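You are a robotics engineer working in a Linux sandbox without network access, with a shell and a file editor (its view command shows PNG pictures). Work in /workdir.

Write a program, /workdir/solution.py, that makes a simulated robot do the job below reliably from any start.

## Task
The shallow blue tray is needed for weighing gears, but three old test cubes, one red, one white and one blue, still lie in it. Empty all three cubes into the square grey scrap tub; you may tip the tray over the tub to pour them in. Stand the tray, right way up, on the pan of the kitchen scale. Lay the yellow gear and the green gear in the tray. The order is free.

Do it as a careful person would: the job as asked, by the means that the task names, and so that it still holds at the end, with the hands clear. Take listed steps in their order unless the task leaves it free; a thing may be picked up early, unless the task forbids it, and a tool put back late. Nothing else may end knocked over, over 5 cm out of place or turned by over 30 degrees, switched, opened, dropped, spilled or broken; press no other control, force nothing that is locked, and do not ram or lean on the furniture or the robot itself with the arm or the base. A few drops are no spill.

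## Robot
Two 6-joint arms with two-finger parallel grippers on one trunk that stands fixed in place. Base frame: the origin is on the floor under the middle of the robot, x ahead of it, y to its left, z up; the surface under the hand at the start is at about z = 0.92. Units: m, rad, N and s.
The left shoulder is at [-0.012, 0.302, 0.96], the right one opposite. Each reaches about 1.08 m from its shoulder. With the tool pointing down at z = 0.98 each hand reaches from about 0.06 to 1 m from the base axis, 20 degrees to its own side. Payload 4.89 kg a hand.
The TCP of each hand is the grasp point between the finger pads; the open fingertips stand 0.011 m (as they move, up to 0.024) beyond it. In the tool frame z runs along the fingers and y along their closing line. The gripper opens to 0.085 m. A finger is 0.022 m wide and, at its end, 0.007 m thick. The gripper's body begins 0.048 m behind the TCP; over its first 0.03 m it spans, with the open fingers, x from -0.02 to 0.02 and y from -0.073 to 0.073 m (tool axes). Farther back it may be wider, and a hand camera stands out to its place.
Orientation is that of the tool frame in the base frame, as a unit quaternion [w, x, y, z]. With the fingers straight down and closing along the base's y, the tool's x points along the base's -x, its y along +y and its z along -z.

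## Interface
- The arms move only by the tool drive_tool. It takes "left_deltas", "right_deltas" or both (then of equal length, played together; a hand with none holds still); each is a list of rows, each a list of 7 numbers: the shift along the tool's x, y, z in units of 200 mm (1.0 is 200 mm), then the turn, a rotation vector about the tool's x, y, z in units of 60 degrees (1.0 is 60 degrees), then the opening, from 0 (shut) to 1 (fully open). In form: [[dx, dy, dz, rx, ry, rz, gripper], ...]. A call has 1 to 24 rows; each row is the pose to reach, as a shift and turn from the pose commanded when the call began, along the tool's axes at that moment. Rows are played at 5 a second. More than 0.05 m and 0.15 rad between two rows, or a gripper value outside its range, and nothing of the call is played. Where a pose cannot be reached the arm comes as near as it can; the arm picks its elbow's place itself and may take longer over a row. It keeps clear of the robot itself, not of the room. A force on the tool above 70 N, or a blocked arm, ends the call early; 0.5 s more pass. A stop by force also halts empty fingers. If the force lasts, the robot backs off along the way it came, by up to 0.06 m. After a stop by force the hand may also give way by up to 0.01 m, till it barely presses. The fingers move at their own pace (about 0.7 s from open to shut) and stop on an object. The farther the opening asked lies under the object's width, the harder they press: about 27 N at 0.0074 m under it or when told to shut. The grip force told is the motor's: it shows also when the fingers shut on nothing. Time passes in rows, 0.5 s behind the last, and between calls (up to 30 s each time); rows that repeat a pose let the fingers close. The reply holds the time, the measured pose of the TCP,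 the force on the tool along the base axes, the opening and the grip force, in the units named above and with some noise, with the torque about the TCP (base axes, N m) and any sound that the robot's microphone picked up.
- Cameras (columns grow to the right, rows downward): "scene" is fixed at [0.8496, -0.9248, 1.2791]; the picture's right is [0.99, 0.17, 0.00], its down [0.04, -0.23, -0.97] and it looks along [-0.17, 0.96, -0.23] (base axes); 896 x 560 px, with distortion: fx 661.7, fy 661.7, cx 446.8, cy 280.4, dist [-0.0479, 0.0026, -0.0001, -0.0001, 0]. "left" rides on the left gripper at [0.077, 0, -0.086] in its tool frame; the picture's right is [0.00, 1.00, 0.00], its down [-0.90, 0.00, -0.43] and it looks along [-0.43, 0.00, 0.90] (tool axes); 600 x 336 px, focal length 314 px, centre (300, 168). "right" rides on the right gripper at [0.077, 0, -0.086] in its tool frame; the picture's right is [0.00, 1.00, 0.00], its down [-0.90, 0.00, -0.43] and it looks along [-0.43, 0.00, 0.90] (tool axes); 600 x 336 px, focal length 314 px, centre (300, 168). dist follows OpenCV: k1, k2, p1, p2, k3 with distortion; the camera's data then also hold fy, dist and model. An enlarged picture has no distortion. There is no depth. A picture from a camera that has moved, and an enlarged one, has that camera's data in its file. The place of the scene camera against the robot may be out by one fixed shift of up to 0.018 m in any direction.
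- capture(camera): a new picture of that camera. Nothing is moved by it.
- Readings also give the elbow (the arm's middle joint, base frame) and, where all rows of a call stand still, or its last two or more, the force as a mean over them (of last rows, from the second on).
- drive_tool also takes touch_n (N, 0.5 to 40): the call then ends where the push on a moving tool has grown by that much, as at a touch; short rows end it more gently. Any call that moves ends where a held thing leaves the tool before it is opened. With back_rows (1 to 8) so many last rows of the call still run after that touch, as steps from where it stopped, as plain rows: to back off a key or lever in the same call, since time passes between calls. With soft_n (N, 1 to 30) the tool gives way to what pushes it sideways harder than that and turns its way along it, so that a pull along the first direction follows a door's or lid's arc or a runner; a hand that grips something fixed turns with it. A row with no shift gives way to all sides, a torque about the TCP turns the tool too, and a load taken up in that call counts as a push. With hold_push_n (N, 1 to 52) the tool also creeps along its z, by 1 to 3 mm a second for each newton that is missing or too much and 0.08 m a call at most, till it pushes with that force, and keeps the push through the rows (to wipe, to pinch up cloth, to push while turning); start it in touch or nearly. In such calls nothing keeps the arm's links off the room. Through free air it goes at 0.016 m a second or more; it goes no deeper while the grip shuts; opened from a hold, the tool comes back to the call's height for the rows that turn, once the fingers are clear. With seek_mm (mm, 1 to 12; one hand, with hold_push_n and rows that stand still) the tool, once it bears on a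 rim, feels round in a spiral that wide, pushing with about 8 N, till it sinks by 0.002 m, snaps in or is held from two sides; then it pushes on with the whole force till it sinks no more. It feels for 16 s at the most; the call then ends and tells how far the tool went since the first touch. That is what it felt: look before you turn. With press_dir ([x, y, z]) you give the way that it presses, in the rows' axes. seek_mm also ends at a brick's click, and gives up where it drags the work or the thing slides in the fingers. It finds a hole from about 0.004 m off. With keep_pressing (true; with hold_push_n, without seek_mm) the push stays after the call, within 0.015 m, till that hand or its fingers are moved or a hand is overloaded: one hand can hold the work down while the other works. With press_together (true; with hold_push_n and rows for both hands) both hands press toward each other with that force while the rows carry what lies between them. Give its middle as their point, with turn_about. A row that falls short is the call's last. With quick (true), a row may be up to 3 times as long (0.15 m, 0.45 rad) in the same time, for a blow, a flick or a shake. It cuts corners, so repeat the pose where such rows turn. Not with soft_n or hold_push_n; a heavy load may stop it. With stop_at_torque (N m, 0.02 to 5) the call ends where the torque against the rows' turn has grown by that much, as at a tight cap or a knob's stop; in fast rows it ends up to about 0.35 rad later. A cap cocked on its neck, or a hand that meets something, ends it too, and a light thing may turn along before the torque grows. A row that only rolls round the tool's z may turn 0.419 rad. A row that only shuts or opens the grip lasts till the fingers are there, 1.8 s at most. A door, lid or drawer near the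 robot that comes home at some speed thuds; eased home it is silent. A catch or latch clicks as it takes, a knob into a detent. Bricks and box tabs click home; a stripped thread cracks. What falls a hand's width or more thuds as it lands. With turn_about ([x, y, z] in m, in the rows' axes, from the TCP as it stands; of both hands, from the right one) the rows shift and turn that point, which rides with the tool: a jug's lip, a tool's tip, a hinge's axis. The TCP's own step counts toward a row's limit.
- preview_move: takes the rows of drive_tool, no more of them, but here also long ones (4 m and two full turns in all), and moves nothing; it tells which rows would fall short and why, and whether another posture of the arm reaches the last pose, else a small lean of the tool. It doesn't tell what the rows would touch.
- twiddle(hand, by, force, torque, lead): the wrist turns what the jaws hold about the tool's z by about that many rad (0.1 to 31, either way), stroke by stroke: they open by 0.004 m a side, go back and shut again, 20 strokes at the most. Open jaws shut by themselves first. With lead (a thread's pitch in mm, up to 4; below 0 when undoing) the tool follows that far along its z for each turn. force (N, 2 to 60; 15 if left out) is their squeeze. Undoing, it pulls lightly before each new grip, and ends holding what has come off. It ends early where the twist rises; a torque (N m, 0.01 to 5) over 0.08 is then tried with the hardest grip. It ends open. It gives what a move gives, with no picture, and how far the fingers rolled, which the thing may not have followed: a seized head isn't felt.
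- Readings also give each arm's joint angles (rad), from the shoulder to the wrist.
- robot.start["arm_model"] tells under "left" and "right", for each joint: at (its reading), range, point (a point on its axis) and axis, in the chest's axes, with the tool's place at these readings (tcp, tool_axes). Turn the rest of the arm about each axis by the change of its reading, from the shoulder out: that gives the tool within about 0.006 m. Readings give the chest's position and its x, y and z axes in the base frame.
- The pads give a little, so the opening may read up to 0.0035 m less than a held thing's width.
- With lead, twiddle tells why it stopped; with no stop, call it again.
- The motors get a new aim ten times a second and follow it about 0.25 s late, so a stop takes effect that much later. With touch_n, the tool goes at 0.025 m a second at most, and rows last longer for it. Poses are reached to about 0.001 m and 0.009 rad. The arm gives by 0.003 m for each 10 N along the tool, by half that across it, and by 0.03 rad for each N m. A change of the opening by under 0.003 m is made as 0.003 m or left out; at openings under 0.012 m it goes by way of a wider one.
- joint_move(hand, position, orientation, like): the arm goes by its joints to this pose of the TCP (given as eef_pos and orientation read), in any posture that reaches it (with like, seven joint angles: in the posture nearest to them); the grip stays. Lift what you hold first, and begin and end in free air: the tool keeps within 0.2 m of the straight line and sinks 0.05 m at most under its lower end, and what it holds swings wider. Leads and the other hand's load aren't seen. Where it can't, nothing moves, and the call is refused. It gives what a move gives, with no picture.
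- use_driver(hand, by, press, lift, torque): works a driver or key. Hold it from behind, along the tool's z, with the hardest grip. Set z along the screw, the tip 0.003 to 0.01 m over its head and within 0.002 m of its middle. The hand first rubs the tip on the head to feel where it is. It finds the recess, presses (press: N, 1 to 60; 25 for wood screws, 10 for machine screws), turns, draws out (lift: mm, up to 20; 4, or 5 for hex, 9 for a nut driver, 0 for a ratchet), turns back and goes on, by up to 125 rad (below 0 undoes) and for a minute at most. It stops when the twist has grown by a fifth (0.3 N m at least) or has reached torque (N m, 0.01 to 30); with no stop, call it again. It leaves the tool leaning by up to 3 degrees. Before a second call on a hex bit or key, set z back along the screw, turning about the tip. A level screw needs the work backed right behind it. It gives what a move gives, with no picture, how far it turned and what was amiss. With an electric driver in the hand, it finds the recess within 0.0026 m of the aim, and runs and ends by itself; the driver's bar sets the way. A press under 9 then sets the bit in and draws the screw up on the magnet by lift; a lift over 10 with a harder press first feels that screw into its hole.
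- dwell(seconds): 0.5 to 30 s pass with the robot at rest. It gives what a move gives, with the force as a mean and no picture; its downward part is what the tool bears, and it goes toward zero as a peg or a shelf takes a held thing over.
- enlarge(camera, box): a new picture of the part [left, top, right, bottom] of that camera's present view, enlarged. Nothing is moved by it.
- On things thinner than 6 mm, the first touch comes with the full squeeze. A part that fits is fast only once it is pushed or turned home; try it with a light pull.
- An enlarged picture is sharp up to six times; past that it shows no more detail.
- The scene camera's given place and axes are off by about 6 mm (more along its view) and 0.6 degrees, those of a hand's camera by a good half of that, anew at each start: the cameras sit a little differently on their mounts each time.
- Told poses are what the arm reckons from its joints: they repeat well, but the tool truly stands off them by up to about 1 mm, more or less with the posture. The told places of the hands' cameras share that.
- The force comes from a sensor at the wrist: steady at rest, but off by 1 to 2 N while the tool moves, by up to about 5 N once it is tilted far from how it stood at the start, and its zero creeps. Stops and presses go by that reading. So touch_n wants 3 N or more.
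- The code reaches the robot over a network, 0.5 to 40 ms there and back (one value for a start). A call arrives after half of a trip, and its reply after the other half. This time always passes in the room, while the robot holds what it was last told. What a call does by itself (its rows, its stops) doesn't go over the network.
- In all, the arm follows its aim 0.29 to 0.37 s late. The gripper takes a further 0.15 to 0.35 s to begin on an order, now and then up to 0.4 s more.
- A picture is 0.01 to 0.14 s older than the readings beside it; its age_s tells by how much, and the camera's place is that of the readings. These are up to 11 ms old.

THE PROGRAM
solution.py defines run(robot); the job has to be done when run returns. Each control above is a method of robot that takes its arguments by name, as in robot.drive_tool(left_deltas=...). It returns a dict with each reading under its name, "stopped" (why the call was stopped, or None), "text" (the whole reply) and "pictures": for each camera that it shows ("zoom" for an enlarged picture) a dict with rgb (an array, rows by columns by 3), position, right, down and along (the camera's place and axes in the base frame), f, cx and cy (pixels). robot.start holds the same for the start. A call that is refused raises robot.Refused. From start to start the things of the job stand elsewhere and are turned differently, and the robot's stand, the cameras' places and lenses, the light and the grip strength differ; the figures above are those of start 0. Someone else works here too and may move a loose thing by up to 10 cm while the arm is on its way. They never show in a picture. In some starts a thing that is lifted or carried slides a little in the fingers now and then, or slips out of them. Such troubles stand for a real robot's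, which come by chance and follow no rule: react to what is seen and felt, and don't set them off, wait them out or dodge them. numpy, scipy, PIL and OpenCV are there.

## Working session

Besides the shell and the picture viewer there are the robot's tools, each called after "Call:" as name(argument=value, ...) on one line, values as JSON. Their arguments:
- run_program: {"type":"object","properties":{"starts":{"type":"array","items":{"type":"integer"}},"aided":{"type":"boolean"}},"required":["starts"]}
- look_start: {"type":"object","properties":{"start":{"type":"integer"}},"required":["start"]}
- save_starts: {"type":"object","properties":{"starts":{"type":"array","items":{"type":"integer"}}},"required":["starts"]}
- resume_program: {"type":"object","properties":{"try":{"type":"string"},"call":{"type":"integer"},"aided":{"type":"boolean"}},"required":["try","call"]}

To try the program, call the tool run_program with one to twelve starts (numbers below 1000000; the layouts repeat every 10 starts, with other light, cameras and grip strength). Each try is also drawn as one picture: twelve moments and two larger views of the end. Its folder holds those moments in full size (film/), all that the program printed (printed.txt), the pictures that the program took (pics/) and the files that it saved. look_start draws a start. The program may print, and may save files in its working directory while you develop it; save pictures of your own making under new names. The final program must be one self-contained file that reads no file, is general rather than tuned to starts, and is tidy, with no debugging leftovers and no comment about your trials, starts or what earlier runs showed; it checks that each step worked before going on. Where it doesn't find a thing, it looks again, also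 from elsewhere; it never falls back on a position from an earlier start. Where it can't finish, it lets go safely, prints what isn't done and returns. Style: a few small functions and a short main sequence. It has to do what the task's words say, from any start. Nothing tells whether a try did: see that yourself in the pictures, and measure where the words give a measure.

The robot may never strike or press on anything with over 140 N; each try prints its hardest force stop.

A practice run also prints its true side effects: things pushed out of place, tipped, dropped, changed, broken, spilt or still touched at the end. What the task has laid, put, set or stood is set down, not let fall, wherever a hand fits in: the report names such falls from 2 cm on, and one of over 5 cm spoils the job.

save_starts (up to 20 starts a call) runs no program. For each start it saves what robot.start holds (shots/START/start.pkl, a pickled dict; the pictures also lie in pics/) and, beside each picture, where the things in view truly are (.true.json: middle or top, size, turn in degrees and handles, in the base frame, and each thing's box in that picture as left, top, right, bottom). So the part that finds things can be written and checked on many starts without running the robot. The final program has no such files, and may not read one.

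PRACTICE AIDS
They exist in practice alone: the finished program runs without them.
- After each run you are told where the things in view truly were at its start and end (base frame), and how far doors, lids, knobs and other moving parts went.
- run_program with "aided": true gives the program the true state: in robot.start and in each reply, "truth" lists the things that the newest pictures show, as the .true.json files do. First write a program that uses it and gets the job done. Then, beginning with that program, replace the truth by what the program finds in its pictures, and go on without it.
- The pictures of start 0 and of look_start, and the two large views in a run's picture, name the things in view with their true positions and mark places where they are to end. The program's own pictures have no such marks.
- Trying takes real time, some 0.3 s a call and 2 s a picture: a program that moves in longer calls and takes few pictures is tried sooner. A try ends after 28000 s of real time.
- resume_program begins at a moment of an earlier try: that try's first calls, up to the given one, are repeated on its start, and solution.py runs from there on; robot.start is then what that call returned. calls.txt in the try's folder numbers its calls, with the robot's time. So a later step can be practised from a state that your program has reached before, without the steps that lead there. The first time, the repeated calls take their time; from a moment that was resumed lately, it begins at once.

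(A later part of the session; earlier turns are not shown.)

```bash
cd /workdir && cat main.py
```

```text
"""Put three cubes into the scrap tub, two gears into the tray, and the tray on the scale.

A pose is (x, y, z, yaw, tilt) of a TCP. At yaw 0 and tilt 0 the fingers point down and close
along y; tilt leans them about their closing line, which so stays level.
"""
from collections import Counter
from contextlib import suppress
from dataclasses import dataclass
from itertools import product

import cv2
import numpy as np
from scipy import ndimage
from scipy.spatial.transform import Rotation

TABLE = 0.92
CRUISE = 1.10
OPEN = 0.085
ROUNDS = 16
GRID_ORIGIN, GRID_STEP, GRID_SHAPE = np.array([0.2, -0.6]), 0.004, (265, 300)
GRID = GRID_ORIGIN[:, None, None] + np.indices(GRID_SHAPE) * GRID_STEP
LAYERS = np.arange(0.002, 0.16, GRID_STEP)
NEAR_BENCH, WHOLE_BENCH = ((0.55, 0), 0.35), ((0.72, 0), 0.5)
PARK = {"left": (0.35, 0.52, 1.25, 0, 0), "right": (0.35, -0.52, 1.25, 0, 0)}
SURVEY = {
    "right": [(0.48, -0.2, 1.25, 0, -0.25), (0.7, -0.42, 1.22, 1.2, 0),
              (0.78, -0.3, 1.2, 0.3, 0.2), (0.74, -0.1, 1.2, 0, 0.1)],
    "left": [(0.48, 0.18, 1.25, 0, -0.2), (0.68, 0.25, 1.25, 0, -0.1), (0.78, 0.1, 1.18, -1, 0.1)],
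}
# Tests on hue, chroma and lightness, all taken relative to the wood of the bench.
COLOURS = {
    "wood": lambda h, c, l: (abs(h + 72) < 12) & (abs(c - 0.34) < 0.15) & (l > -1.5),
    "yellow": lambda h, c, l: (abs(h + 86) < 14) & (c > 0.5),
    "green": lambda h, c, l: (abs(h + 141) < 20) & (c > 0.22) & (l > -2.2),
    "red": lambda h, c, l: (abs(h + 3) < 23) & (c > 0.35),
    "blue": lambda h, c, l: (abs(h - 112) < 19) & (c > 0.33),
    "azure": lambda h, c, l: (h > 100) & (c > 0.17),
    "white": lambda h, c, l: (c < 0.15) & (l > -1),
    "grey": lambda h, c, l: (c < 0.15) | (c < 0.3) & (l < -1.6),
    "steel": lambda h, c, l: ((c < 0.17) | (abs(h + 40) < 21) & (c < 0.36)) & (l > -1.25),
}


class Trouble(Exception):
    """A step did not work out."""


@dataclass(eq=False)
class Thing:
    """A flat thing whose outline is a rectangle with rounded corners."""
    name: str
    colours: tuple
    size: tuple
    corner: float
    symmetry: int  # how often the outline repeats in a turn; 0 if it is round
    pinch: float = 0.0  # width between the fingers
    floor: float = 0.0  # height at which it bears other things
    least: float = 0.7  # score from which it counts as seen
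    xy: np.ndarray = None
    yaw: float = 0.0
    foot: float = TABLE
    fallen: bool = False  # it has slipped, so it may lie aslant
    misses: tuple = ()  # yaws at which the fingers failed to get it

    def outside(self, dx, dy, yaw):
        """Signed distance to the outline, for offsets from the middle."""
        c, s = unit(yaw)
        u = np.abs(c * dx + s * dy) - self.size[0] / 2 + self.corner
        v = np.abs(c * dy - s * dx) - self.size[1] / 2 + self.corner
        inner = np.minimum(np.maximum(u, v), 0)
        return np.hypot(np.maximum(u, 0), np.maximum(v, 0)) + inner - self.corner

    def distance(self, x, y):
        return self.outside(x - self.xy[0], y - self.xy[1], self.yaw)

    def points(self):
        """Points that fill the thing's foot and top, with a small margin."""
        u, v = np.mgrid[-1:1:13j, -1:1:13j].reshape(2, -1) * (np.c_[self.size[:2]].T / 2 + 0.003)
        xy = self.xy + turned(np.c_[u, v][self.outside(u, v, 0) < 0.005], self.yaw)
        return np.array([(*point, self.foot + z) for point in xy for z in (0, self.size[2])])


def wrap(angle, period=2 * np.pi):
    return (angle + period / 2) % period - period / 2


def unit(angle):
    return np.stack([np.cos(angle), np.sin(angle)], -1)


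def turned(xy, angle):
    return xy[..., :1] * unit(angle) + xy[..., 1:2] * unit(angle + np.pi / 2)


def axes(poses):
    poses = np.asarray(poses, float)
    return Rotation.from_euler("ZY", np.stack([poses[..., 3], np.pi - poses[..., 4]], -1))


def shifted(poses, along=(0, 0, 0), up=0.0):
    """Poses moved along the tool's axes and upward."""
    poses = np.array(poses, float)
    poses[..., :3] += axes(poses).apply(along) + (0, 0, up)
    return poses


def placed(points, poses):
    """Where points of the tool frame are at each of the poses."""
    return poses[:, None, :3] + np.einsum("nij,pj->npi", axes(poses).as_matrix(), points[:, :3])


def tip_length(gap):
    """How far the fingertips stand beyond the TCP."""
    return np.sqrt(0.0572**2 - (gap / 2 - 0.005) ** 2) - 0.0322


def hand_balls(gap):
    """Balls (x, y, z, radius) in the tool frame that fill the fingers, gripper and camera."""
    tip = tip_length(gap)
    balls = [(0, 0, z, 0.044) for z in (-0.1, -0.15, -0.2)]
    balls += [(-0.044, 0, -0.095, 0.028), (0.085, 0, -0.098, 0.026)]
    for side in (-1, 1):
        balls += [(x, side * (gap / 2 + r), tip - back, r + 0.0005) for x in (-0.007, 0.007)
                  for back, r in ((0.004, 0.004), (0.016, 0.006), (0.03, 0.007))]
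        balls += [(0, side * (gap / 2 + 0.016), tip - 0.048, 0.017),
                  (0, side * (0.046 + 0.12 * gap), -0.065, 0.02), (0, side * 0.025, -0.06, 0.022)]
    return np.array(balls)


def finger_hulls(gap):
    """Corners, in the tool frame, of the parts of the fingers that the hand's camera sees."""
    parts = (((0.002, -0.003, 0.009), (-0.036, -0.003, 0.016)),
             ((-0.034, -0.006, 0.02), (-0.07, -0.02, 0.045)))
    return [[(x, side * (gap / 2 + y), tip_length(gap) + z)
             for z, *ys in part for y in ys for x in (-0.014, 0.014)]
            for side in (-1, 1) for part in parts]


class View:
    """A picture from a hand's camera."""

    def __init__(self, picture, arm, hidden):
        self.arm, self.turn, self.told_eye = arm, arm.rotation, np.array(picture["position"])
        self.focal, self.rgb = picture["f"], cv2.GaussianBlur(picture["rgb"], (0, 0), 0.8)
        lens = np.array([[self.focal, 0, picture["cx"]], [0, self.focal, picture["cy"]], [0, 0, 1]])
        self.matrix = lens @ np.array([picture["right"], picture["down"], picture["along"]])
        red, light, blue = np.moveaxis(np.log(self.rgb.astype(np.float32) + 4), 2, 0)
        red, blue = red - light, blue - light
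        wood = (red > 0) & (red < 0.3) & (blue < -0.22) & (blue > -0.7) & (light > 4.2)
        red, blue = red - np.median(red[wood]) + 0.12, blue - np.median(blue[wood]) - 0.28
        self.tones = (np.degrees(np.arctan2(blue, red)), np.hypot(red, blue),
                      light - np.median(light[wood]))
        self.clear = np.ones(light.shape, np.float32)
        for corners in hidden:
            pixels = (corners - self.eye) @ self.matrix.T
            outline = cv2.convexHull((pixels[:, :2] / pixels[:, 2:]).astype(np.int32))
            cv2.fillConvexPoly(self.clear, outline, 0)

    @property
    def eye(self):
        return self.told_eye + self.turn.apply(self.arm.camera_shift)

    def mask(self, *colours):
        """1 where one of the colours shows, -1 where none does, 0 where the view is blocked."""
        shows = np.any([COLOURS[colour](*self.tones) for colour in colours], axis=0)
        return np.where(shows, self.clear, -self.clear)

    def projection(self, origin, z, step):
        """The map from a level grid at height z to the picture."""
        return self.matrix @ np.c_[[0, step, 0], [step, 0, 0], np.r_[origin, z] - self.eye]

    def plan(self, image, origin, z, step, shape):
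        return cv2.warpPerspective(image, self.projection(origin, z, step), shape[::-1],
                                   flags=cv2.INTER_LINEAR | cv2.WARP_INVERSE_MAP)

    def relief(self, beside):
        """Height above the bench of what each pixel shows, from a second view to the right."""
        to_bench = np.linalg.inv(self.projection((0, 0), TABLE, 1))
        warp = np.linalg.inv(beside.projection((0, 0), TABLE, 1) @ to_bench)
        rgb, clear = (cv2.warpPerspective(image, warp, self.clear.shape[::-1])
                      for image in (beside.rgb, beside.clear))
        matcher = cv2.StereoSGBM_create(-8, 64, 5, 1200, 7500, 1, 31, 8, 60, 1, cv2.STEREO_SGBM_MODE_HH)
        pair = [cv2.copyMakeBorder(image, 0, 0, 64, 8, cv2.BORDER_REPLICATE) for image in (self.rgb, rgb)]
        parallax = matcher.compute(*pair)[:, 64:-8] / 16
        v, u = np.indices(parallax.shape)
        partner = np.clip(u - parallax, 0, u.max()).astype(int)
        valid, wood = (parallax > -8) & (self.clear * clear[v, partner] > 0.99), self.mask("wood") > 0
        parallax -= np.median(parallax[valid & wood])
        depth = 1 / (np.dstack([u, v, np.ones_like(u)]) @ to_bench[2])
        ratio = parallax * depth / (self.focal * np.linalg.norm(beside.eye - self.eye))
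        height = (self.eye[2] - TABLE) * ratio / (1 + ratio)
        height = np.where(wood & (height < 0.025), 0, np.maximum(height, 0.008))
        return np.where(valid, height, np.nan)


def mosaic(views, thing, origin, step, shape):
    """Maps of where the thing's top may be and of where free space beside it may be.

    1 is yes and -1 is no; steep views count most. Two more maps tell where any view could see.
    """
    cells, votes = origin[:, None, None] + np.indices(shape) * step, []
    for view in views:
        mask = view.mask(*thing.colours)
        top, foot = (view.plan(mask, origin, thing.foot + z, step, shape) for z in (thing.size[2], 0))
        slant = np.hypot(*(cells - view.eye[:2, None, None])) / (view.eye[2] - thing.foot)
        votes.append(np.array([top, -np.minimum(top, foot)]) / (1 + slant**2) ** 5)
    weight = np.abs(votes).sum(0)
    return np.float32(np.sum(votes, 0) / np.maximum(weight, 1e-12)), np.float32(weight > 0)


def match(views, thing, centre, reach, step, yaws, sight, barred=None):
    """Best (score, x, y, yaw) for the thing's colour inside its outline and none around it.

    The score falls where less than the share `sight` of the outline is in view.
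    """
    half, count = int((np.hypot(*thing.size[:2]) / 2 + 0.01) / step) + 1, int(reach / step)
    shape = (2 * (count + half) + 1,) * 2
    maps = mosaic(views, thing, np.array(centre) - (count + half) * step, step, shape)
    offsets = np.mgrid[-count:count + 1, -count:count + 1] * step
    places = np.array(centre)[:, None, None] + offsets
    prior = -0.03 * np.hypot(*offsets) / reach - (barred(thing, *places) if barred else 0)
    hits = []
    for yaw in yaws:
        distance, score = thing.outside(*np.mgrid[-half:half + 1, -half:half + 1] * step, yaw), prior
        inside = np.clip(0.5 - distance / step, 0, 1) * (distance > -0.012)
        around = np.clip(0.5 + distance / step, 0, 1) * (distance < 0.01)
        for image, seen, band in zip(*maps, (inside, around)):
            fit, share = (cv2.matchTemplate(layer, np.float32(band / band.sum()), cv2.TM_CCORR)
                          for layer in (image, seen))
            score = score + fit / np.maximum(share, sight) / 2
        hits.append((score.max(), *places.reshape(2, -1)[:, score.argmax()], yaw))
    return np.array(max(hits))


def detect(views, thing, centre, reach, sight, barred=None):
    """Match the thing coarsely within reach of the centre, then finely."""
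    yaws = np.arange(0, 2 * np.pi / thing.symmetry, 0.13) if thing.symmetry else [0]
    step = 0.002 if thing.size[1] < 0.06 and reach < 0.3 else 0.004
    _, x, y, yaw = match(views, thing, centre, reach, step, yaws, sight, barred)
    yaws = yaw + np.radians(np.arange(-6, 7) if thing.symmetry else [0])
    return match(views, thing, (x, y), 0.006, 0.0007, yaws, sight, barred)


class Arm:
    """One arm with its gripper, its camera and the thing that it holds."""

    def __init__(self, robot, side):
        self.robot, self.side, self.sign = robot, side, 1 if side == "left" else -1
        self.base = np.add(robot.start["chest position"], robot.start["arm_model"][side]["point"][0])
        self.reading, self.opening, self.camera_shift = robot.start, OPEN, np.zeros(3)
        self.load = self.load_points = self.taken_at = None
        self.calibrated = False

    def read(self, name):
        return np.array(self.reading[f"{self.side}_{name}"])

    @property
    def rotation(self):
        return Rotation.from_quat(np.roll(self.read("orientation"), -1))

    @property
    def pose(self):
        """The present pose, with its yaw counted through whole turns of the wrist."""
        _, y, z = self.rotation.as_matrix().T
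        joints = self.read("joint angles")
        rough = self.sign * (joints[6] - joints[0])
        yaw = rough + wrap(np.arctan2(-y[0], y[1]) - rough)
        return np.r_[self.read("eef_pos"), yaw, np.arctan2(z[:2] @ unit(yaw), -z[2])]

    def posture(self, poses):
        """How far the poses lie beyond the stretched arm, and the wrist's roll in them."""
        x, _, z = np.moveaxis(axes(poses).as_matrix(), 2, 0)
        wrist = poses[:, :3] - 0.242 * z - self.base
        offset = np.arcsin(np.minimum(1, 0.134 / np.hypot(wrist[:, 0], wrist[:, 1])))
        heading = np.arctan2(wrist[:, 1], wrist[:, 0]) + self.sign * offset
        normal = np.c_[unit(heading + np.pi / 2), 0 * heading]
        link = np.cross(z, normal)
        link /= np.linalg.norm(link, axis=1, keepdims=True)
        excess = np.linalg.norm(wrist - 0.1 * link + self.sign * 0.134 * normal, axis=1) - 0.808
        roll = np.arctan2(np.sum(np.cross(link, x) * z, 1), -np.sum(x * link, 1))
        return excess, poses[:, 3] - heading + wrap(roll - poses[:, 3] + heading)

    def ease(self, poses):
        """How comfortable the poses are: 0 at best, minus infinity out of reach."""
        excess, roll = self.posture(shifted(poses, up=0.03))
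        ease = -0.05 * np.abs(roll) - 0.3 * np.exp(excess / 0.03)
        return np.where((excess < -0.003) & (np.abs(roll) < 2.95), ease, -np.inf)

    def drive(self, rows, **options):
        try:
            self.reading = self.robot.drive_tool(**{f"{self.side}_deltas": rows.tolist()}, **options)
        except self.robot.Refused as refusal:
            raise Trouble(refusal) from refusal
        stopped = self.reading["stopped"] or ""
        if self.load and ("left the tool" in stopped or self.read("finger_gap") < 0.45 * self.load.pinch):
            lost, self.load = self.load, None
            lost.xy, lost.fallen = self.pose[:2], True
            raise Trouble(f"the {lost.name} slipped out of the fingers")
        if stopped and "touch_n" not in options:
            raise Trouble(stopped)

    def move(self, *goals, step=0.03, **options):
        """Go through the goals, drawing in where they are out of reach; tell if a touch ended it."""
        path = [self.pose]
        for goal in goals:
            change = np.subtract(goal, path[-1])
            count = int(max(np.linalg.norm(change[:3]) / step, np.hypot(*change[3:]) / 0.11)) + 1
            path += list(np.linspace(path[-1], goal, count + 1)[1:])
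        path = np.array(path[1:])
        for _ in range(5):
            inward = self.base[:2] - path[:, :2]
            path[:, :2] += inward * (np.maximum(self.posture(path)[0], 0) / np.hypot(*inward.T))[:, None]
< truncated lines 314-450 >
...ouble(f"the {thing.name} is not in sight")

    def map_clutter(self, pairs):
        """Each pair of views votes on which cells of space lie on a surface and which are free."""
        reliefs = [(view, view.relief(beside)) for view, beside in pairs]
        self.clutter = np.zeros(GRID_SHAPE)
        for z in LAYERS[1:]:
            votes = sum(view.plan(np.where(np.abs(height - z) < 0.005, 1.0, -1.0 * (height < z)),
                                  GRID_ORIGIN, TABLE + z, GRID_STEP, GRID_SHAPE) for view, height in reliefs)
            self.clutter[votes > 0.5] = z
        self.clutter = ndimage.median_filter(self.clutter, 3)
        for thing, distance in self.footprints():
            ground = np.median(self.clutter[np.abs(distance - 0.012) < 0.004])
            self.clutter[distance < 0.006 + thing.size[2] / 5] = ground * (ground > 0.02)

    def in_sight(self, things):
        return [thing for thing in things if thing not in self.missing and thing not in self.binned]

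    def footprints(self):
        return [(thing, thing.distance(*GRID)) for thing in self.in_sight(self.things)]

    def heights(self, without):
        """Heights to keep clear of. Thin parts show too low, so all clutter counts as 28 mm or more."""
        heights = np.where(self.clutter > 0, np.maximum(self.clutter, 0.028), 0)
        for thing, distance in self.footprints():
            if thing is not without:
                hollow = (distance < -0.004) & (thing.floor > 0)
                top = thing.foot - TABLE + np.where(hollow, thing.floor, thing.size[2])
                heights = np.maximum(heights, top * (distance < 0.001) * ~(hollow & (thing is self.tray)))
        return heights

    def room(self, poses, gap, without):
        """How much room the hand has in the poses: 0 at best."""
        free = ndimage.distance_transform_edt(LAYERS > self.heights(without)[..., None]) - 0.5
        balls = hand_balls(gap)
        cells = (placed(balls, poses) - np.r_[GRID_ORIGIN, TABLE + LAYERS[0]]) / GRID_STEP
        space = ndimage.map_coordinates(free, np.moveaxis(cells, 2, 0), order=1, mode="nearest")
        space += np.maximum(cells[..., 2] - len(LAYERS), 0)
        space = np.where(balls[:, 3] > 0.01, np.minimum(space, cells[..., 2]), space)
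        return -np.sqrt(np.exp(-(space * GRID_STEP - balls[:, 3]) / 0.005).sum(1))

    def route(self, arm, goal, target=None):
        """A way to a pose over the goal that keeps the load low and off tall things.

        It passes over the target also if that has been moved a little meanwhile.
        """
        balls = np.r_[hand_balls(arm.load.pinch), np.pad(arm.load_points, ((0, 0), (0, 1)))]
        ground = TABLE + np.maximum(ndimage.maximum_filter(self.heights(arm.load), 13), 0.014)
        if target:
            ground = np.maximum(ground, (target.foot + target.size[2]) * (target.distance(*GRID) < 0.11))
        progress, routes = np.linspace(0, np.pi, 24), []
        for bow, wave in np.mgrid[-0.16:0.16:9j, -0.06:0.06:5j].reshape(2, -1).T:
            path = np.linspace(arm.pose, goal, len(progress)) * (1, 1, 0, 1, 1)
            path[:, 1] += bow * np.sin(progress) + wave * np.sin(2 * progress)
            points = placed(balls, path)
            cells = np.moveaxis((points[..., :2] - GRID_ORIGIN) / GRID_STEP, 2, 0)
            under = ndimage.map_coordinates(ground, cells, order=0, mode="nearest")
            path[:, 2] = np.max(under - points[..., 2] + balls[:, 3], axis=1) + 0.015
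            path[:, 2] = ndimage.maximum_filter1d(path[:, 2], 3)
            risk = 0.3 + ((path[1:, 2] + points[0, -2, 2] - TABLE) / 0.05) ** 2
            strain = np.maximum(arm.posture(path)[0], 0).sum()
            routes.append((risk @ np.hypot(*np.diff(path[:, :2].T)) + 20 * strain, path))
        return min(routes, key=lambda route: route[0])[1]

    def middle(self, target):
        """Where a target takes things. The scale's pan lies behind a display that faces the robot."""
        lengthwise = unit(target.yaw) * np.sign(unit(target.yaw) @ target.xy)
        return target.xy + (0.018 * lengthwise if target is self.scale else 0)

    def is_done(self, thing):
        if thing in self.cubes or thing in self.missing:
            return thing in self.binned
        if thing in self.gears:
            return self.tray.distance(*thing.xy) < 0.002 - thing.corner
        return np.hypot(*(thing.xy - self.middle(self.scale))) < 0.015

    def jobs_left(self):
        jobs = [(cube, self.tub) for cube in self.cubes] + [(gear, self.tray) for gear in self.gears]
        return [job for job in jobs + [(self.tray, self.scale)] if not self.is_done(job[0])]


def turns(thing, extra=0.0):
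    """The yaws at which the fingers close square to the thing's sides, plus `extra`."""
    step = 2 * np.pi / thing.symmetry if thing.symmetry else np.radians(10)
    yaws = (thing.yaw + extra) % step + step * np.arange(-40, 40)
    return yaws[np.abs(yaws) < 4.2]


def plan_grasp(bench, thing, target, spare):
    """The pinch with most room from which the hand also reaches the target.

    Returns its value, the thing, the arm, the pose and the opening.
    """
    opening = thing.pinch + spare * (1.5 if thing is bench.tray else 1)
    if thing is bench.tray:
        shifts, tip_height = [(0, -0.0585), (0, 0.0585)], 0.008
    elif thing in bench.cubes:
        shifts, tip_height = [(0, 0), (-0.005, 0), (0.005, 0)], 0.005
    else:
        shifts, tip_height = [(0, 0)], 0.0018
    yaws, tilts = turns(thing), np.arange(-0.75, 0.31, 0.05)
    spots = [(yaw, np.array(shift)) for yaw in yaws for shift in shifts]
    poses = np.array([(*(thing.xy + turned(shift + (0.0125 * np.sin(tilt), 0), yaw)),
                       thing.foot + tip_height + 0.011 * abs(np.sin(tilt)), yaw, tilt)
                      for yaw, shift in spots for tilt in tilts])
    poses = shifted(poses, (0, 0, -tip_length(thing.pinch)))
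    off_centre = np.repeat([abs(shift[0]) for _, shift in spots], len(tilts))
    merit = (bench.room(poses, opening, thing) - 2 * np.abs(poses[:, 4]) - 100 * off_centre + 100 * spare
             - sum(np.cos(poses[:, 3] - yaw) ** 2 for yaw in thing.misses))
    values = []
    for arm in bench.arms:
        landing = arm.ease(poses + np.r_[bench.middle(target) - thing.xy, target.floor + 0.04, 0, 0])
        if thing is not bench.tray:
            landing = np.tile(landing.reshape(len(spots), -1).max(0), len(spots))
        values.append(merit + arm.ease(poses) + landing - 0.5 * np.hypot(*(arm.pose[:2] - thing.xy))
                      - 2 * (thing is bench.tray) * poses[:, 0])
    side, best = np.unravel_index(np.argmax(values), np.shape(values))
    return values[side][best], thing, bench.arms[side], poses[best], opening


def plan_release(bench, arm, target, opening):
    """The pose that sets the load down at a free spot of the target with most room."""
    thing, taken = arm.load, arm.taken_at
    if target is bench.tub:
        yaws, level = turns(target), 0.026
        spots = target.xy + turned(np.mgrid[-1:1:5j, -1:1:5j].reshape(2, -1).T * 0.02, target.yaw)
        apart = [np.hypot(*(spots - target.xy - spot).T) - 0.022 for spot in bench.binned.values()]
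    elif target is bench.tray:
        yaws, level = turns(thing), target.floor
        spots = target.xy + turned(np.mgrid[-0.045:0.045:19j, -0.02:0.02:5j].reshape(2, -1).T, target.yaw)
        others = [other for other in bench.in_sight(bench.gears + bench.cubes)
                  if other is not thing and target.distance(*other.xy) < 0]
        apart = ([other.distance(*spots.T) - thing.corner - 0.012 for other in others]
                 or [np.abs((spots - target.xy) @ unit(target.yaw)) - 0.03])
    else:
        yaws, level = turns(target, np.pi / 2 + taken[3] - thing.yaw), target.floor
        spots, apart = [bench.middle(target)], []
    poses = np.array([(*(spot + turned(taken[:2] - thing.xy, yaw - taken[3])),
                       taken[2] - thing.foot + target.foot + level, yaw, taken[4])
                      for yaw in yaws for spot in spots])
    crowding = np.tile(np.min([np.zeros(len(spots))] + apart, axis=0), len(yaws))
    values = (bench.room(poses, opening, thing) + arm.ease(poses) + 150 * crowding
              - 0.1 * np.abs(poses[:, 3] - arm.pose[3]))
    if values.max() == -np.inf:
        raise Trouble(f"the {target.name} is out of reach")
    return poses[values.argmax()]


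def follow(bench, arm, thing, pose):
    """Look at the thing and return the pose corrected to it, or None if it has been moved."""
    xy, yaw = thing.xy, thing.yaw
    if not bench.spot(thing, [arm.look()], xy, 0.012, leeway=0.1, sight=0.3):
        arm.move(shifted(arm.pose, (0, 0, -0.04), up=0.1))
        if not bench.spot(thing, [arm.look()], xy, 0.12, sight=0.7):
            raise Trouble(f"the {thing.name} is not where it was")
    turn = wrap(thing.yaw - yaw, 2 * np.pi / thing.symmetry) if thing.symmetry else 0
    if np.hypot(*(thing.xy - xy)) > 0.007 or abs(turn) > 0.2:
        return None
    return np.r_[thing.xy + turned(pose[:2] - xy, turn), pose[2], pose[3] + turn, pose[4]]


def approach(bench, things, target):
    """Bring an open hand over the easiest of the things, looking twice on the way down.

    A single view misjudges a thing that lies aslant, so over a fallen one the hand stays higher.
    """
    for _ in range(5):
        plans = [plan_grasp(bench, thing, target, spare) for thing in things for spare in (0.018, 0.01)]
        value, thing, arm, pose, opening = max(plans, key=lambda plan: plan[0])
        if value == -np.inf:
            raise Trouble(f"the {thing.name} is out of reach")
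        bench.make_way(arm)
        arm.opening = opening
        if thing.fallen:
            arm.travel(shifted(pose, up=0.08))
            return thing, arm, pose
        arm.travel(shifted(pose, (0, 0, -0.06), up=0.02))
        pose = follow(bench, arm, thing, pose)
        if pose is not None:
            arm.move(shifted(pose, (0, 0, -0.015), up=0.025))
            pose = follow(bench, arm, thing, pose)
        if pose is not None:
            arm.move(shifted(pose, up=0.028))
            return thing, arm, pose
    raise Trouble(f"the {thing.name} shows at a new place each time")


def pick(thing, arm, pose):
    """Go down to the pose, or until a finger touches, and pinch the thing."""
    points = thing.points()
    if arm.move(pose, step=0.003, touch_n=6):
        arm.move(shifted(arm.pose, up=0.002))
        thing.foot += arm.pose[2] - pose[2]
    arm.grip(0)
    if not 0.6 * thing.pinch < arm.read("finger_gap") < thing.pinch + 0.005:
        thing.misses += (pose[3],)
        raise Trouble(f"the fingers missed the {thing.name}")
    arm.load, arm.taken_at = thing, arm.pose
    arm.load_points = arm.rotation.inv().apply(points - arm.pose[:3])


def lower(arm, pose, press):
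    """Go down to the pose and on by `press`, or until the load touches; tell if it got there."""
    arm.move(np.r_[pose[:2], arm.pose[2], pose[3:]])
    if not arm.move(shifted(pose, up=0.012), step=0.004, touch_n=4):
        arm.move(shifted(pose, up=-press), step=0.0015, touch_n=4)
    return arm.pose[2] < pose[2] + 0.026


def release_opening(thing):
    return max(thing.pinch + 0.01, 0.022)


def let_go(arm):
    """Open a little and rise."""
    opening = release_opening(arm.load) if arm.load else min(arm.read("finger_gap") + 0.012, OPEN)
    arm.load = None
    arm.grip(opening)
    arm.move(shifted(arm.pose, up=0.04), shifted(arm.pose, (0, 0, -0.04), up=0.08), step=0.02)


def place(bench, arm, target):
    thing = arm.load
    pose = plan_release(bench, arm, target, release_opening(thing))
    arm.move(*bench.route(arm, pose, target), step=0.02)
    if match([arm.look()], target, target.xy, 0.006, 0.002, [target.yaw], 0.3)[0] < target.least - 0.25:
        raise Trouble(f"the {target.name} is not where it was")
    if not lower(arm, pose, press=0 if target is bench.tub else 0.006):
        raise Trouble(f"the {thing.name} met something on its way down")
    thing.xy = pose[:2] + turned(thing.xy - arm.taken_at[:2], pose[3] - arm.taken_at[3])
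    thing.foot = target.foot + target.floor
    let_go(arm)


def confirm(bench, arm, thing, target):
    """Look whether the thing has arrived. A cube, let go below the tub's rim, may lie hidden."""
    arm.grip(OPEN)
    views, released_at = [arm.look()], thing.xy
    if not bench.spot(target, views, target.xy, 0.012, leeway=0.1, sight=0.4):
        raise Trouble(f"the {target.name} is not where it was")
    if thing in bench.cubes:
        if target.distance(*released_at) < -0.005:
            bench.binned[thing] = released_at - target.xy
    elif not bench.spot(thing, views, released_at, 0.04, leeway=0.1, sight=0.4):
        raise Trouble(f"the {thing.name} is not where it was set down")
    if not bench.is_done(thing):
        raise Trouble(f"the {thing.name} has not arrived at the {target.name}")


def recover(bench):
    """Set back what a hand still holds and raise both hands."""
    for arm in bench.arms:
        if arm.load:
            arm.move(*bench.route(arm, arm.taken_at), step=0.02)
            lower(arm, arm.taken_at, press=0.003)
        if arm.pose[2] < CRUISE:
            let_go(arm)


def take_stock(bench, round_number):
    """Survey the bench, from other sides in each round, and calibrate the cameras once."""
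    pairs = bench.survey(swing=0.4 * ((round_number + 1) % 3 - 1))
    views = [view for pair in pairs for view in pair]
    bench.find_things(views)
    for arm, thing in ((bench.arms[1], bench.tub), (bench.arms[0], bench.tray)):
        if not arm.calibrated:
            bench.make_way(arm)
            views += arm.look_from_both_sides(thing)
            arm.calibrate(thing, views[-2:])
            bench.find_things(views)
    bench.map_clutter(pairs)


def fill(bench, target):
    """Bring everything that is still due to the target."""
    while things := [thing for thing, due in bench.jobs_left() if due is target]:
        if not bench.in_sight(things):
            raise Trouble(f"the {things[0].name} is not in sight")
        thing, arm, pose = approach(bench, bench.in_sight(things), target)
        pick(thing, arm, pose)
        place(bench, arm, target)
        confirm(bench, arm, thing, target)


def run(robot):
    bench, attempts = Bench(robot), Counter()
    for round_number in range(ROUNDS):
        try:
            recover(bench)
            take_stock(bench, round_number)
            if not bench.jobs_left():
                break
            _, target = min(bench.jobs_left(), key=lambda job: attempts[job[1]] // 4 - job[0].fallen)
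            attempts[target] += 1
            fill(bench, target)
        except Trouble as trouble:
            print(f"Looking again: {trouble}")
    with suppress(Trouble):
        recover(bench)
        bench.make_way()
    for thing, target in bench.jobs_left():
        print(f"Not done: the {thing.name} is not at the {target.name}.")
```

```bash
cd /workdir; ls; cat lg.py; python3 lg.py 012_start39 | cut -c1-220 | head -150
```

```text
col.py
da.py
dbg.py
drop.py
ds.py
ed.py
fv.py
fx.py
fy.py
fz.py
lg.py
main.py
main_v1.py
main_v2.py
main_v3.py
mk.py
off.py
pics
pics.py
pv.py
q.py
rep.py
runs
s_run.py
sc.py
shots
solution.py
st.py
st2.py
start0
t1.py
t2.py
t3.py
t4.py
t5.py
t6.py
t7.py
t8.py
tab.py
tv.py
v
vis.py
import sys,re
# compact log: only changes of truth, choose/spot lines, stops, grips
run=sys.argv[1]; lo=int(sys.argv[2]) if len(sys.argv)>2 else 0; hi=int(sys.argv[3]) if len(sys.argv)>3 else 9999; full=len(sys.argv)>4
n=0; seen=set()
for l in open(f'runs/{run}/log.txt'):
    l=l.rstrip(); m=re.match(r'#(\d+)',l)
    if m: n=int(m.group(1))
    if ' capture ' in l:
        items=re.findall(r'\S+\([^)]*\)',l); new=[i for i in items if i not in seen]; seen|=set(items)
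        l=f'#{n} pic '+' '.join(new)
        if not new and not full: continue
    elif m:
        if not full and not('STOP' in l or 'heard' in l or 'short' in l): continue
        l=re.sub(r' q \[[^]]*\]','',l)
    elif 'views' in l and 'views 1 ' not in l and not full and 'True' in l: continue
    l=re.sub(r"'",'',l); l=re.sub(r' +',' ',l).replace('0.','.')
    if lo<=n<=hi: print(l[:260])
#3 pic cube(.515,-.135,.934,-90) tub(.407,.217,.95,58) cube(.465,-.18,.934,-90) cube(.515,-.225,.934,-90) tray(.49,-.18,.935,-90) gear.052(.834,-.022,.928,-38) gear.044(1.029,-.134,.928,117)
#9 pic gear.036(.79,-.11,.928,-90)
#20 pic scale(.74,.25,.929,-88)
 calib left [-.0003 .0021 -.008 ] [.78 .76]
 calib right [-.0027 .004 .002 ] [.95 .95]
 spot blue cube True .96 [ .466 -.18 ] err [ 1. -.] views 1 foot .924
 spot blue cube True .94 [ .466 -.18 ] err [ 1. -.] views 1 foot .924
 grasp blue cube right [ .466 -.18 .954 -.036 . ] open .038 room -.4 ease [-.01]
 release [ .402 .208 .976 1.005 -. ] room -1.29
 route mm [45 45 45 44 29 29 29 75 75 75 75 75] bow [ 2 0 -2]
#51 pic cube(.401,.207,1.005,-33)
 verify tub .71
#58 pic cube(.401,.208,.934,-33)
 spot tub True .85 [.407 .217] err [ . -.] views 1 foot .92
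 spot red cube True .97 [ .516 -.135] err [1. .] views 1 foot .924
#62 pic cube(.461,-.129,.934,-93)
 spot red cube False .0 [ .516 -.135] err views 1 foot .924
#64 pic cube(.449,-.128,.934,-93)
 spot red cube True .95 [ .449 -.128] err [ . -.] views 1 foot .924
 spot white cube True .98 [ .517 -.225] err [ 2. -.] views 1 foot .924
 spot white cube True .97 [ .516 -.225] err [1. .] views 1 foot .924
 grasp white cube right [ .516 -.225 .954 .025 . ] open .038 room -1.26 ease [-.01]
 release [ .424 .206 .976 -.566 -.006] room -1.58
 route mm [45 45 45 29 29 29 29 75 75 75 75 75] bow [ 8 3 -3]
 FORCED DROP white cube 17
 TROUBLE the white cube slipped out of the fingers
#79 pic cube(.449,.067,.93,-113)
 grasp white cube left [ .45 .064 .95 -.418 . ] open .038 room -.04 ease [-.]
 release [ .391 .227 .976 -.566 .005] room -1.61
 route mm [75 75 75 75 75 75 75 75 75 75 75 75] bow [0 0 0]
#113 pic cube(.39,.228,1.006,-122)
 verify tub .91
#120 pic cube(.403,.207,.934,-35) cube(.393,.229,.945,-121,TILT21)
 spot tub True .95 [.409 .217] err [ 2. -.] views 1 foot .92
 spot red cube True .98 [ .451 -.128] err [ 2. -.] views 1 foot .924
 spot red cube True .98 [ .451 -.128] err [ 2. -.] views 1 foot .924
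 grasp red cube left [ .451 -.128 .954 -1.624 . ] open .038 room -2.74 ease [-.04]
#126 t206.0 l rows10 g.45 touch [.4513, -.1278, .9721] gap .0381 F [.6, -.8, 1.8] STOP:stopped in row 7 (left hand): the force on the tool changed by as much as was asked; the commanded pose now lies on the rows line, as
 TROUBLE the fingers missed the red cube
 spot red cube True .97 [ .451 -.127] err [2. 1.] views 1 foot .924
 spot red cube True .97 [ .451 -.127] err [2. 1.] views 1 foot .924
 grasp red cube left [ .451 -.127 .954 -.088 . ] open .038 room -3.85 ease [-.03]
#166 t26.8 l rows10 g.45 touch [.4505, -.1273, .9662] gap .0385 F [.4, .6, 2.1] STOP:stopped in row 9 (left hand): the force on the tool changed by as much as was asked; the commanded pose now lies on the rows line, as f
 TROUBLE the fingers missed the red cube
#173 pic cube(.45,-.128,.934,-93)
 spot red cube True .97 [ .451 -.128] err [ 1. -.] views 1 foot .924
 spot red cube True .98 [ .451 -.128] err [ 1. -.] views 1 foot .924
 grasp red cube left [ .451 -.128 .954 -1.624 . ] open .038 room -2.74 ease [-.04]
#206 t314.5 l rows10 g.45 touch [.4506, -.128, .9726] gap .0381 F [.6, -.9, 1.3] STOP:stopped in row 6 (left hand): the force on the tool changed by as much as was asked; the commanded pose now lies on the rows line, as 
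 TROUBLE the fingers missed the red cube
 spot yellow gear True .93 [ .836 -.022] err [2. .] views 1 foot .92
 spot yellow gear True .92 [ .836 -.022] err [2. .] views 1 foot .92
 grasp yellow gear left [ .835 -.021 .944 -.873 .1 ] open .069 room -.18 ease [-.24]
 FORCED MOVE tray [ .004 -.075]
 release [ .495 -.286 .948 -.873 .102] room -.59
 route mm [43 43 45 49 49 49 48 48 45 45 45 45] bow [-5 -3 0]
#250 pic gear.052(.494,-.285,.973,-37)
 verify tray .43
 TROUBLE the tray is not where it was
 route mm [45 45 45 45 45 48 49 49 49 49 43 43] bow [ 0 -4 -5]
#260 pic gear.052(.835,-.022,.928,-37)
 spot yellow gear True .92 [ .836 -.021] err [1. 1.] views 1 foot .92
 spot yellow gear True .91 [ .836 -.021] err [1. 1.] views 1 foot .92
 grasp yellow gear right [ .836 -.021 .943 .349 . ] open .069 room -.09 ease [-.26]
 release [ .5 -.182 .947 . .001] room -.19
 route mm [43 43 44 45 45 45 45 45 45 45 45 45] bow [-8 -7 -2]
#298 pic gear.052(.5,-.181,.973,-57,TILT1)
 verify tray .96
#301 t469.0 r rows13 g.00 touch [.5001, -.1821, .9477] gap .0519 F [-.3, -.3, .8] STOP:stopped in row 12 (right hand): the force on the tool changed by as much as was asked; the commanded pose now lies on the rows line, 
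#305 pic gear.052(.499,-.182,.932,-57)
 spot tray True .95 [ .49 -.18] err [ . -1.] views 1 foot .92
 spot yellow gear True .94 [ .5 -.182] err [ 1. -1.] views 1 foot .924
 spot green gear True .89 [ 1.029 -.135] err [-. -1.] views 1 foot .92
 spot green gear True .89 [ 1.029 -.135] err [-. -1.] views 1 foot .92
 grasp green gear right [ 1.024 -.137 .947 -2.793 -.55 ] open .061 room -.06 ease [-.38]
 release [ .474 -.222 .951 .698 -.547] room -1.63
 route mm [29 43 43 43 43 45 45 45 45 45 45 45] bow [0 0 0]
 FORCED DROP green gear 8
 TROUBLE the green gear slipped out of the fingers
#320 pic gear.044(.853,-.156,.928,-174)
 grasp green gear right [ .853 -.158 .944 . . ] open .061 room -.64 ease [-.09]
 release [ .481 -.227 .948 1.222 .002] room -1.18
 route mm [43 43 45 49 49 49 49 49 49 49 45 45] bow [0 0 0]
#355 pic gear.044(.482,-.226,.973,-104)
 verify tray .95
#358 t568.1 r rows13 g.00 touch [.4814, -.2275, .9523] gap .0436 F [-.5, .2, .7] STOP:stopped in row 9 (right hand): the force on the tool changed by as much as was asked; the commanded pose now lies on the rows line, as
#362 pic gear.044(.482,-.227,.936,-103,TILT11)
 spot tray True .96 [ .49 -.181] err [ . -1.] views 1 foot .92
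 spot green gear True .93 [ .483 -.225] err [1. 2.] views 1 foot .924
 spot tray True .91 [ .492 -.179] err [2. 1.] views 1 foot .92
 spot tray True .88 [ .492 -.179] err [2. 1.] views 1 foot .92
 grasp tray left [ .434 -.179 .953 -1.564 . ] open .03 room -.38 ease [-.04]
 release [ .7 .246 .971 -1.517 .003] room -.81
 route mm [39 39 39 32 33 33 33 33 33 33 33 33] bow [11 11 4]
 FORCED DROP tray 9
 TROUBLE the tray slipped out of the fingers
#408 pic cube(.545,.154,.942,-94,TILT6) tray(.586,.102,.945,-88,TILT6) gear.052(.594,.101,.943,-54,TILT6) gear.044(.574,.053,.938,-108,TILT6)
 spot yellow gear False .7 [.595 .095] err views 14 foot .92
 grasp tray left [ .526 .098 .953 -1.547 . ] open .03 room -.28 ease [-.06]
 release [ .7 .247 .973 -1.523 -.01 ] room -.64
 route mm [45 45 45 45 45 44 44 35 35 35 35 35] bow [0 0 0]
#442 pic cube(.715,.304,.978,-93,TILT4) tray(.758,.254,.976,-87,TILT4) gear.052(.765,.252,.972,-52,TILT4) gear.044(.746,.204,.97,-106,TILT4)
 verify scale .63
#445 t698.1 l rows12 g.00 touch [.7001, .2469, .9729] gap .0029 F [.5, -.3, -1.1] STOP:stopped in row 12 (left hand): the force on the tool changed by as much as was asked; the commanded pose now lies on the rows line, a
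#449 pic cube(.716,.304,.952,-93) tray(.758,.254,.953,-87) gear.052(.766,.252,.95,-53) gear.044(.747,.204,.95,-106)
 spot scale True .68 [.742 .25 ] err [2. .] views 1 foot .92
 spot tray True .9 [.76 .254] err [ 2. -.] views 1 foot .938
 spot red cube True .97 [.717 .305] err [1. 1.] views 1 foot .942
 spot red cube True .98 [.717 .305] err [1. 1.] views 1 foot .942
 grasp red cube left [ .722 .305 .972 -.054 . ] open .038 room -2.71 ease [-.]
#487 t755.2 l rows10 g.45 touch [.7223, .3051, .9845] gap .0387 F [1.0, -.5, 1.5] STOP:stopped in row 9 (left hand): the force on the tool changed by as much as was asked; the commanded pose now lies on the rows line, as
 TROUBLE the fingers missed the red cube
#494 pic tray(.759,.254,.953,-87)
 spot red cube True .97 [.716 .306] err [. 2.] views 1 foot .942
 spot red cube True .96 [.716 .306] err [-. 2.] views 1 foot .942
 grasp red cube left [.716 .306 .972 1.596 . ] open .038 room -2.12 ease [-.08]
#527 t811.1 l rows10 g.45 touch [.7158, .3068, .9901] gap .0385 F [1.1, -.5, 1.7] STOP:stopped in row 6 (left hand): the force on the tool changed by as much as was asked; the commanded pose now lies on the rows line, as
 TROUBLE the fingers missed the red cube
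 spot red cube True .97 [.717 .306] err [1. 2.] views 1 foot .942
 spot red cube True .98 [.717 .305] err [1. 1.] views 1 foot .942
 grasp red cube left [ .717 .305 .972 -.106 . ] open .038 room -2.89 ease [-.01]
#567 t865.6 l rows10 g.45 touch [.7166, .3049, .9845] gap .0385 F [.4, -.2, 1.2] STOP:stopped in row 8 (left hand): the force on the tool changed by as much as was asked; the commanded pose now lies on the rows line, as 
 TROUBLE the fingers missed the red cube
 spot red cube True .97 [.716 .306] err [. 2.] views 1 foot .942
 spot red cube True .97 [.716 .306] err [. 2.] views 1 foot .942
 grasp red cube left [.716 .306 .972 1.517 . ] open .038 room -2.54 ease [-.07]
#608 t921.6 l rows10 g.45 touch [.7166, .3058, .9903] gap .0385 F [.2, -.4, 1.5] STOP:stopped in row 6 (left hand): the force on the tool changed by as much as was asked; the commanded pose now lies on the rows line, as 
 TROUBLE the fingers missed the red cube
 spot red cube True .97 [.717 .305] err [1. 1.] views 1 foot .942
 spot red cube True .98 [.718 .305] err [1. 1.] views 1 foot .942
 grasp red cube left [ .722 .305 .972 -.088 . ] open .038 room -2.57 ease [-.01]
#648 t973.7 l rows10 g.45 touch [.7223, .305, .9844] gap .0381 F [1.0, -.8, 1.9] STOP:stopped in row 9 (left hand): the force on the tool changed by as much as was asked; the commanded pose now lies on the rows line, as 
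 TROUBLE the fingers missed the red cube
 spot red cube True .97 [.716 .306] err [. 2.] views 1 foot .942
 spot red cube True .97 [.716 .306] err [. 2.] views 1 foot .942
 grasp red cube left [.716 .306 .972 1.517 . ] open .038 room -2.75 ease [-.07]
#689 t1031.1 l rows10 g.45 touch [.7166, .3057, .9903] gap .0376 F [1.2, -1.2, 1.1] STOP:stopped in row 6 (left hand): the force on the tool changed by as much as was asked; the commanded pose now lies on the rows line, 
 TROUBLE the fingers missed the red cube
#696 pic cube(.726,.303,.952,-94) tray(.767,.252,.953,-89) gear.052(.775,.25,.95,-54) gear.044(.755,.203,.95,-107)
 spot red cube True .97 [.728 .305] err [2. 2.] views 1 foot .942
 spot red cube True .98 [.728 .305] err [2. 2.] views 1 foot .942
 grasp red cube left [ .728 .305 .972 -.123 . ] open .038 room -3.83 ease [-.01]
#729 t1084.3 l rows10 g.45 touch [.7277, .3052, .9847] gap .0385 F [.4, -.2, 1.9] STOP:stopped in row 8 (left hand): the force on the tool changed by as much as was asked; the commanded pose now lies on the rows line, as
 TROUBLE the fingers missed the red cube
```

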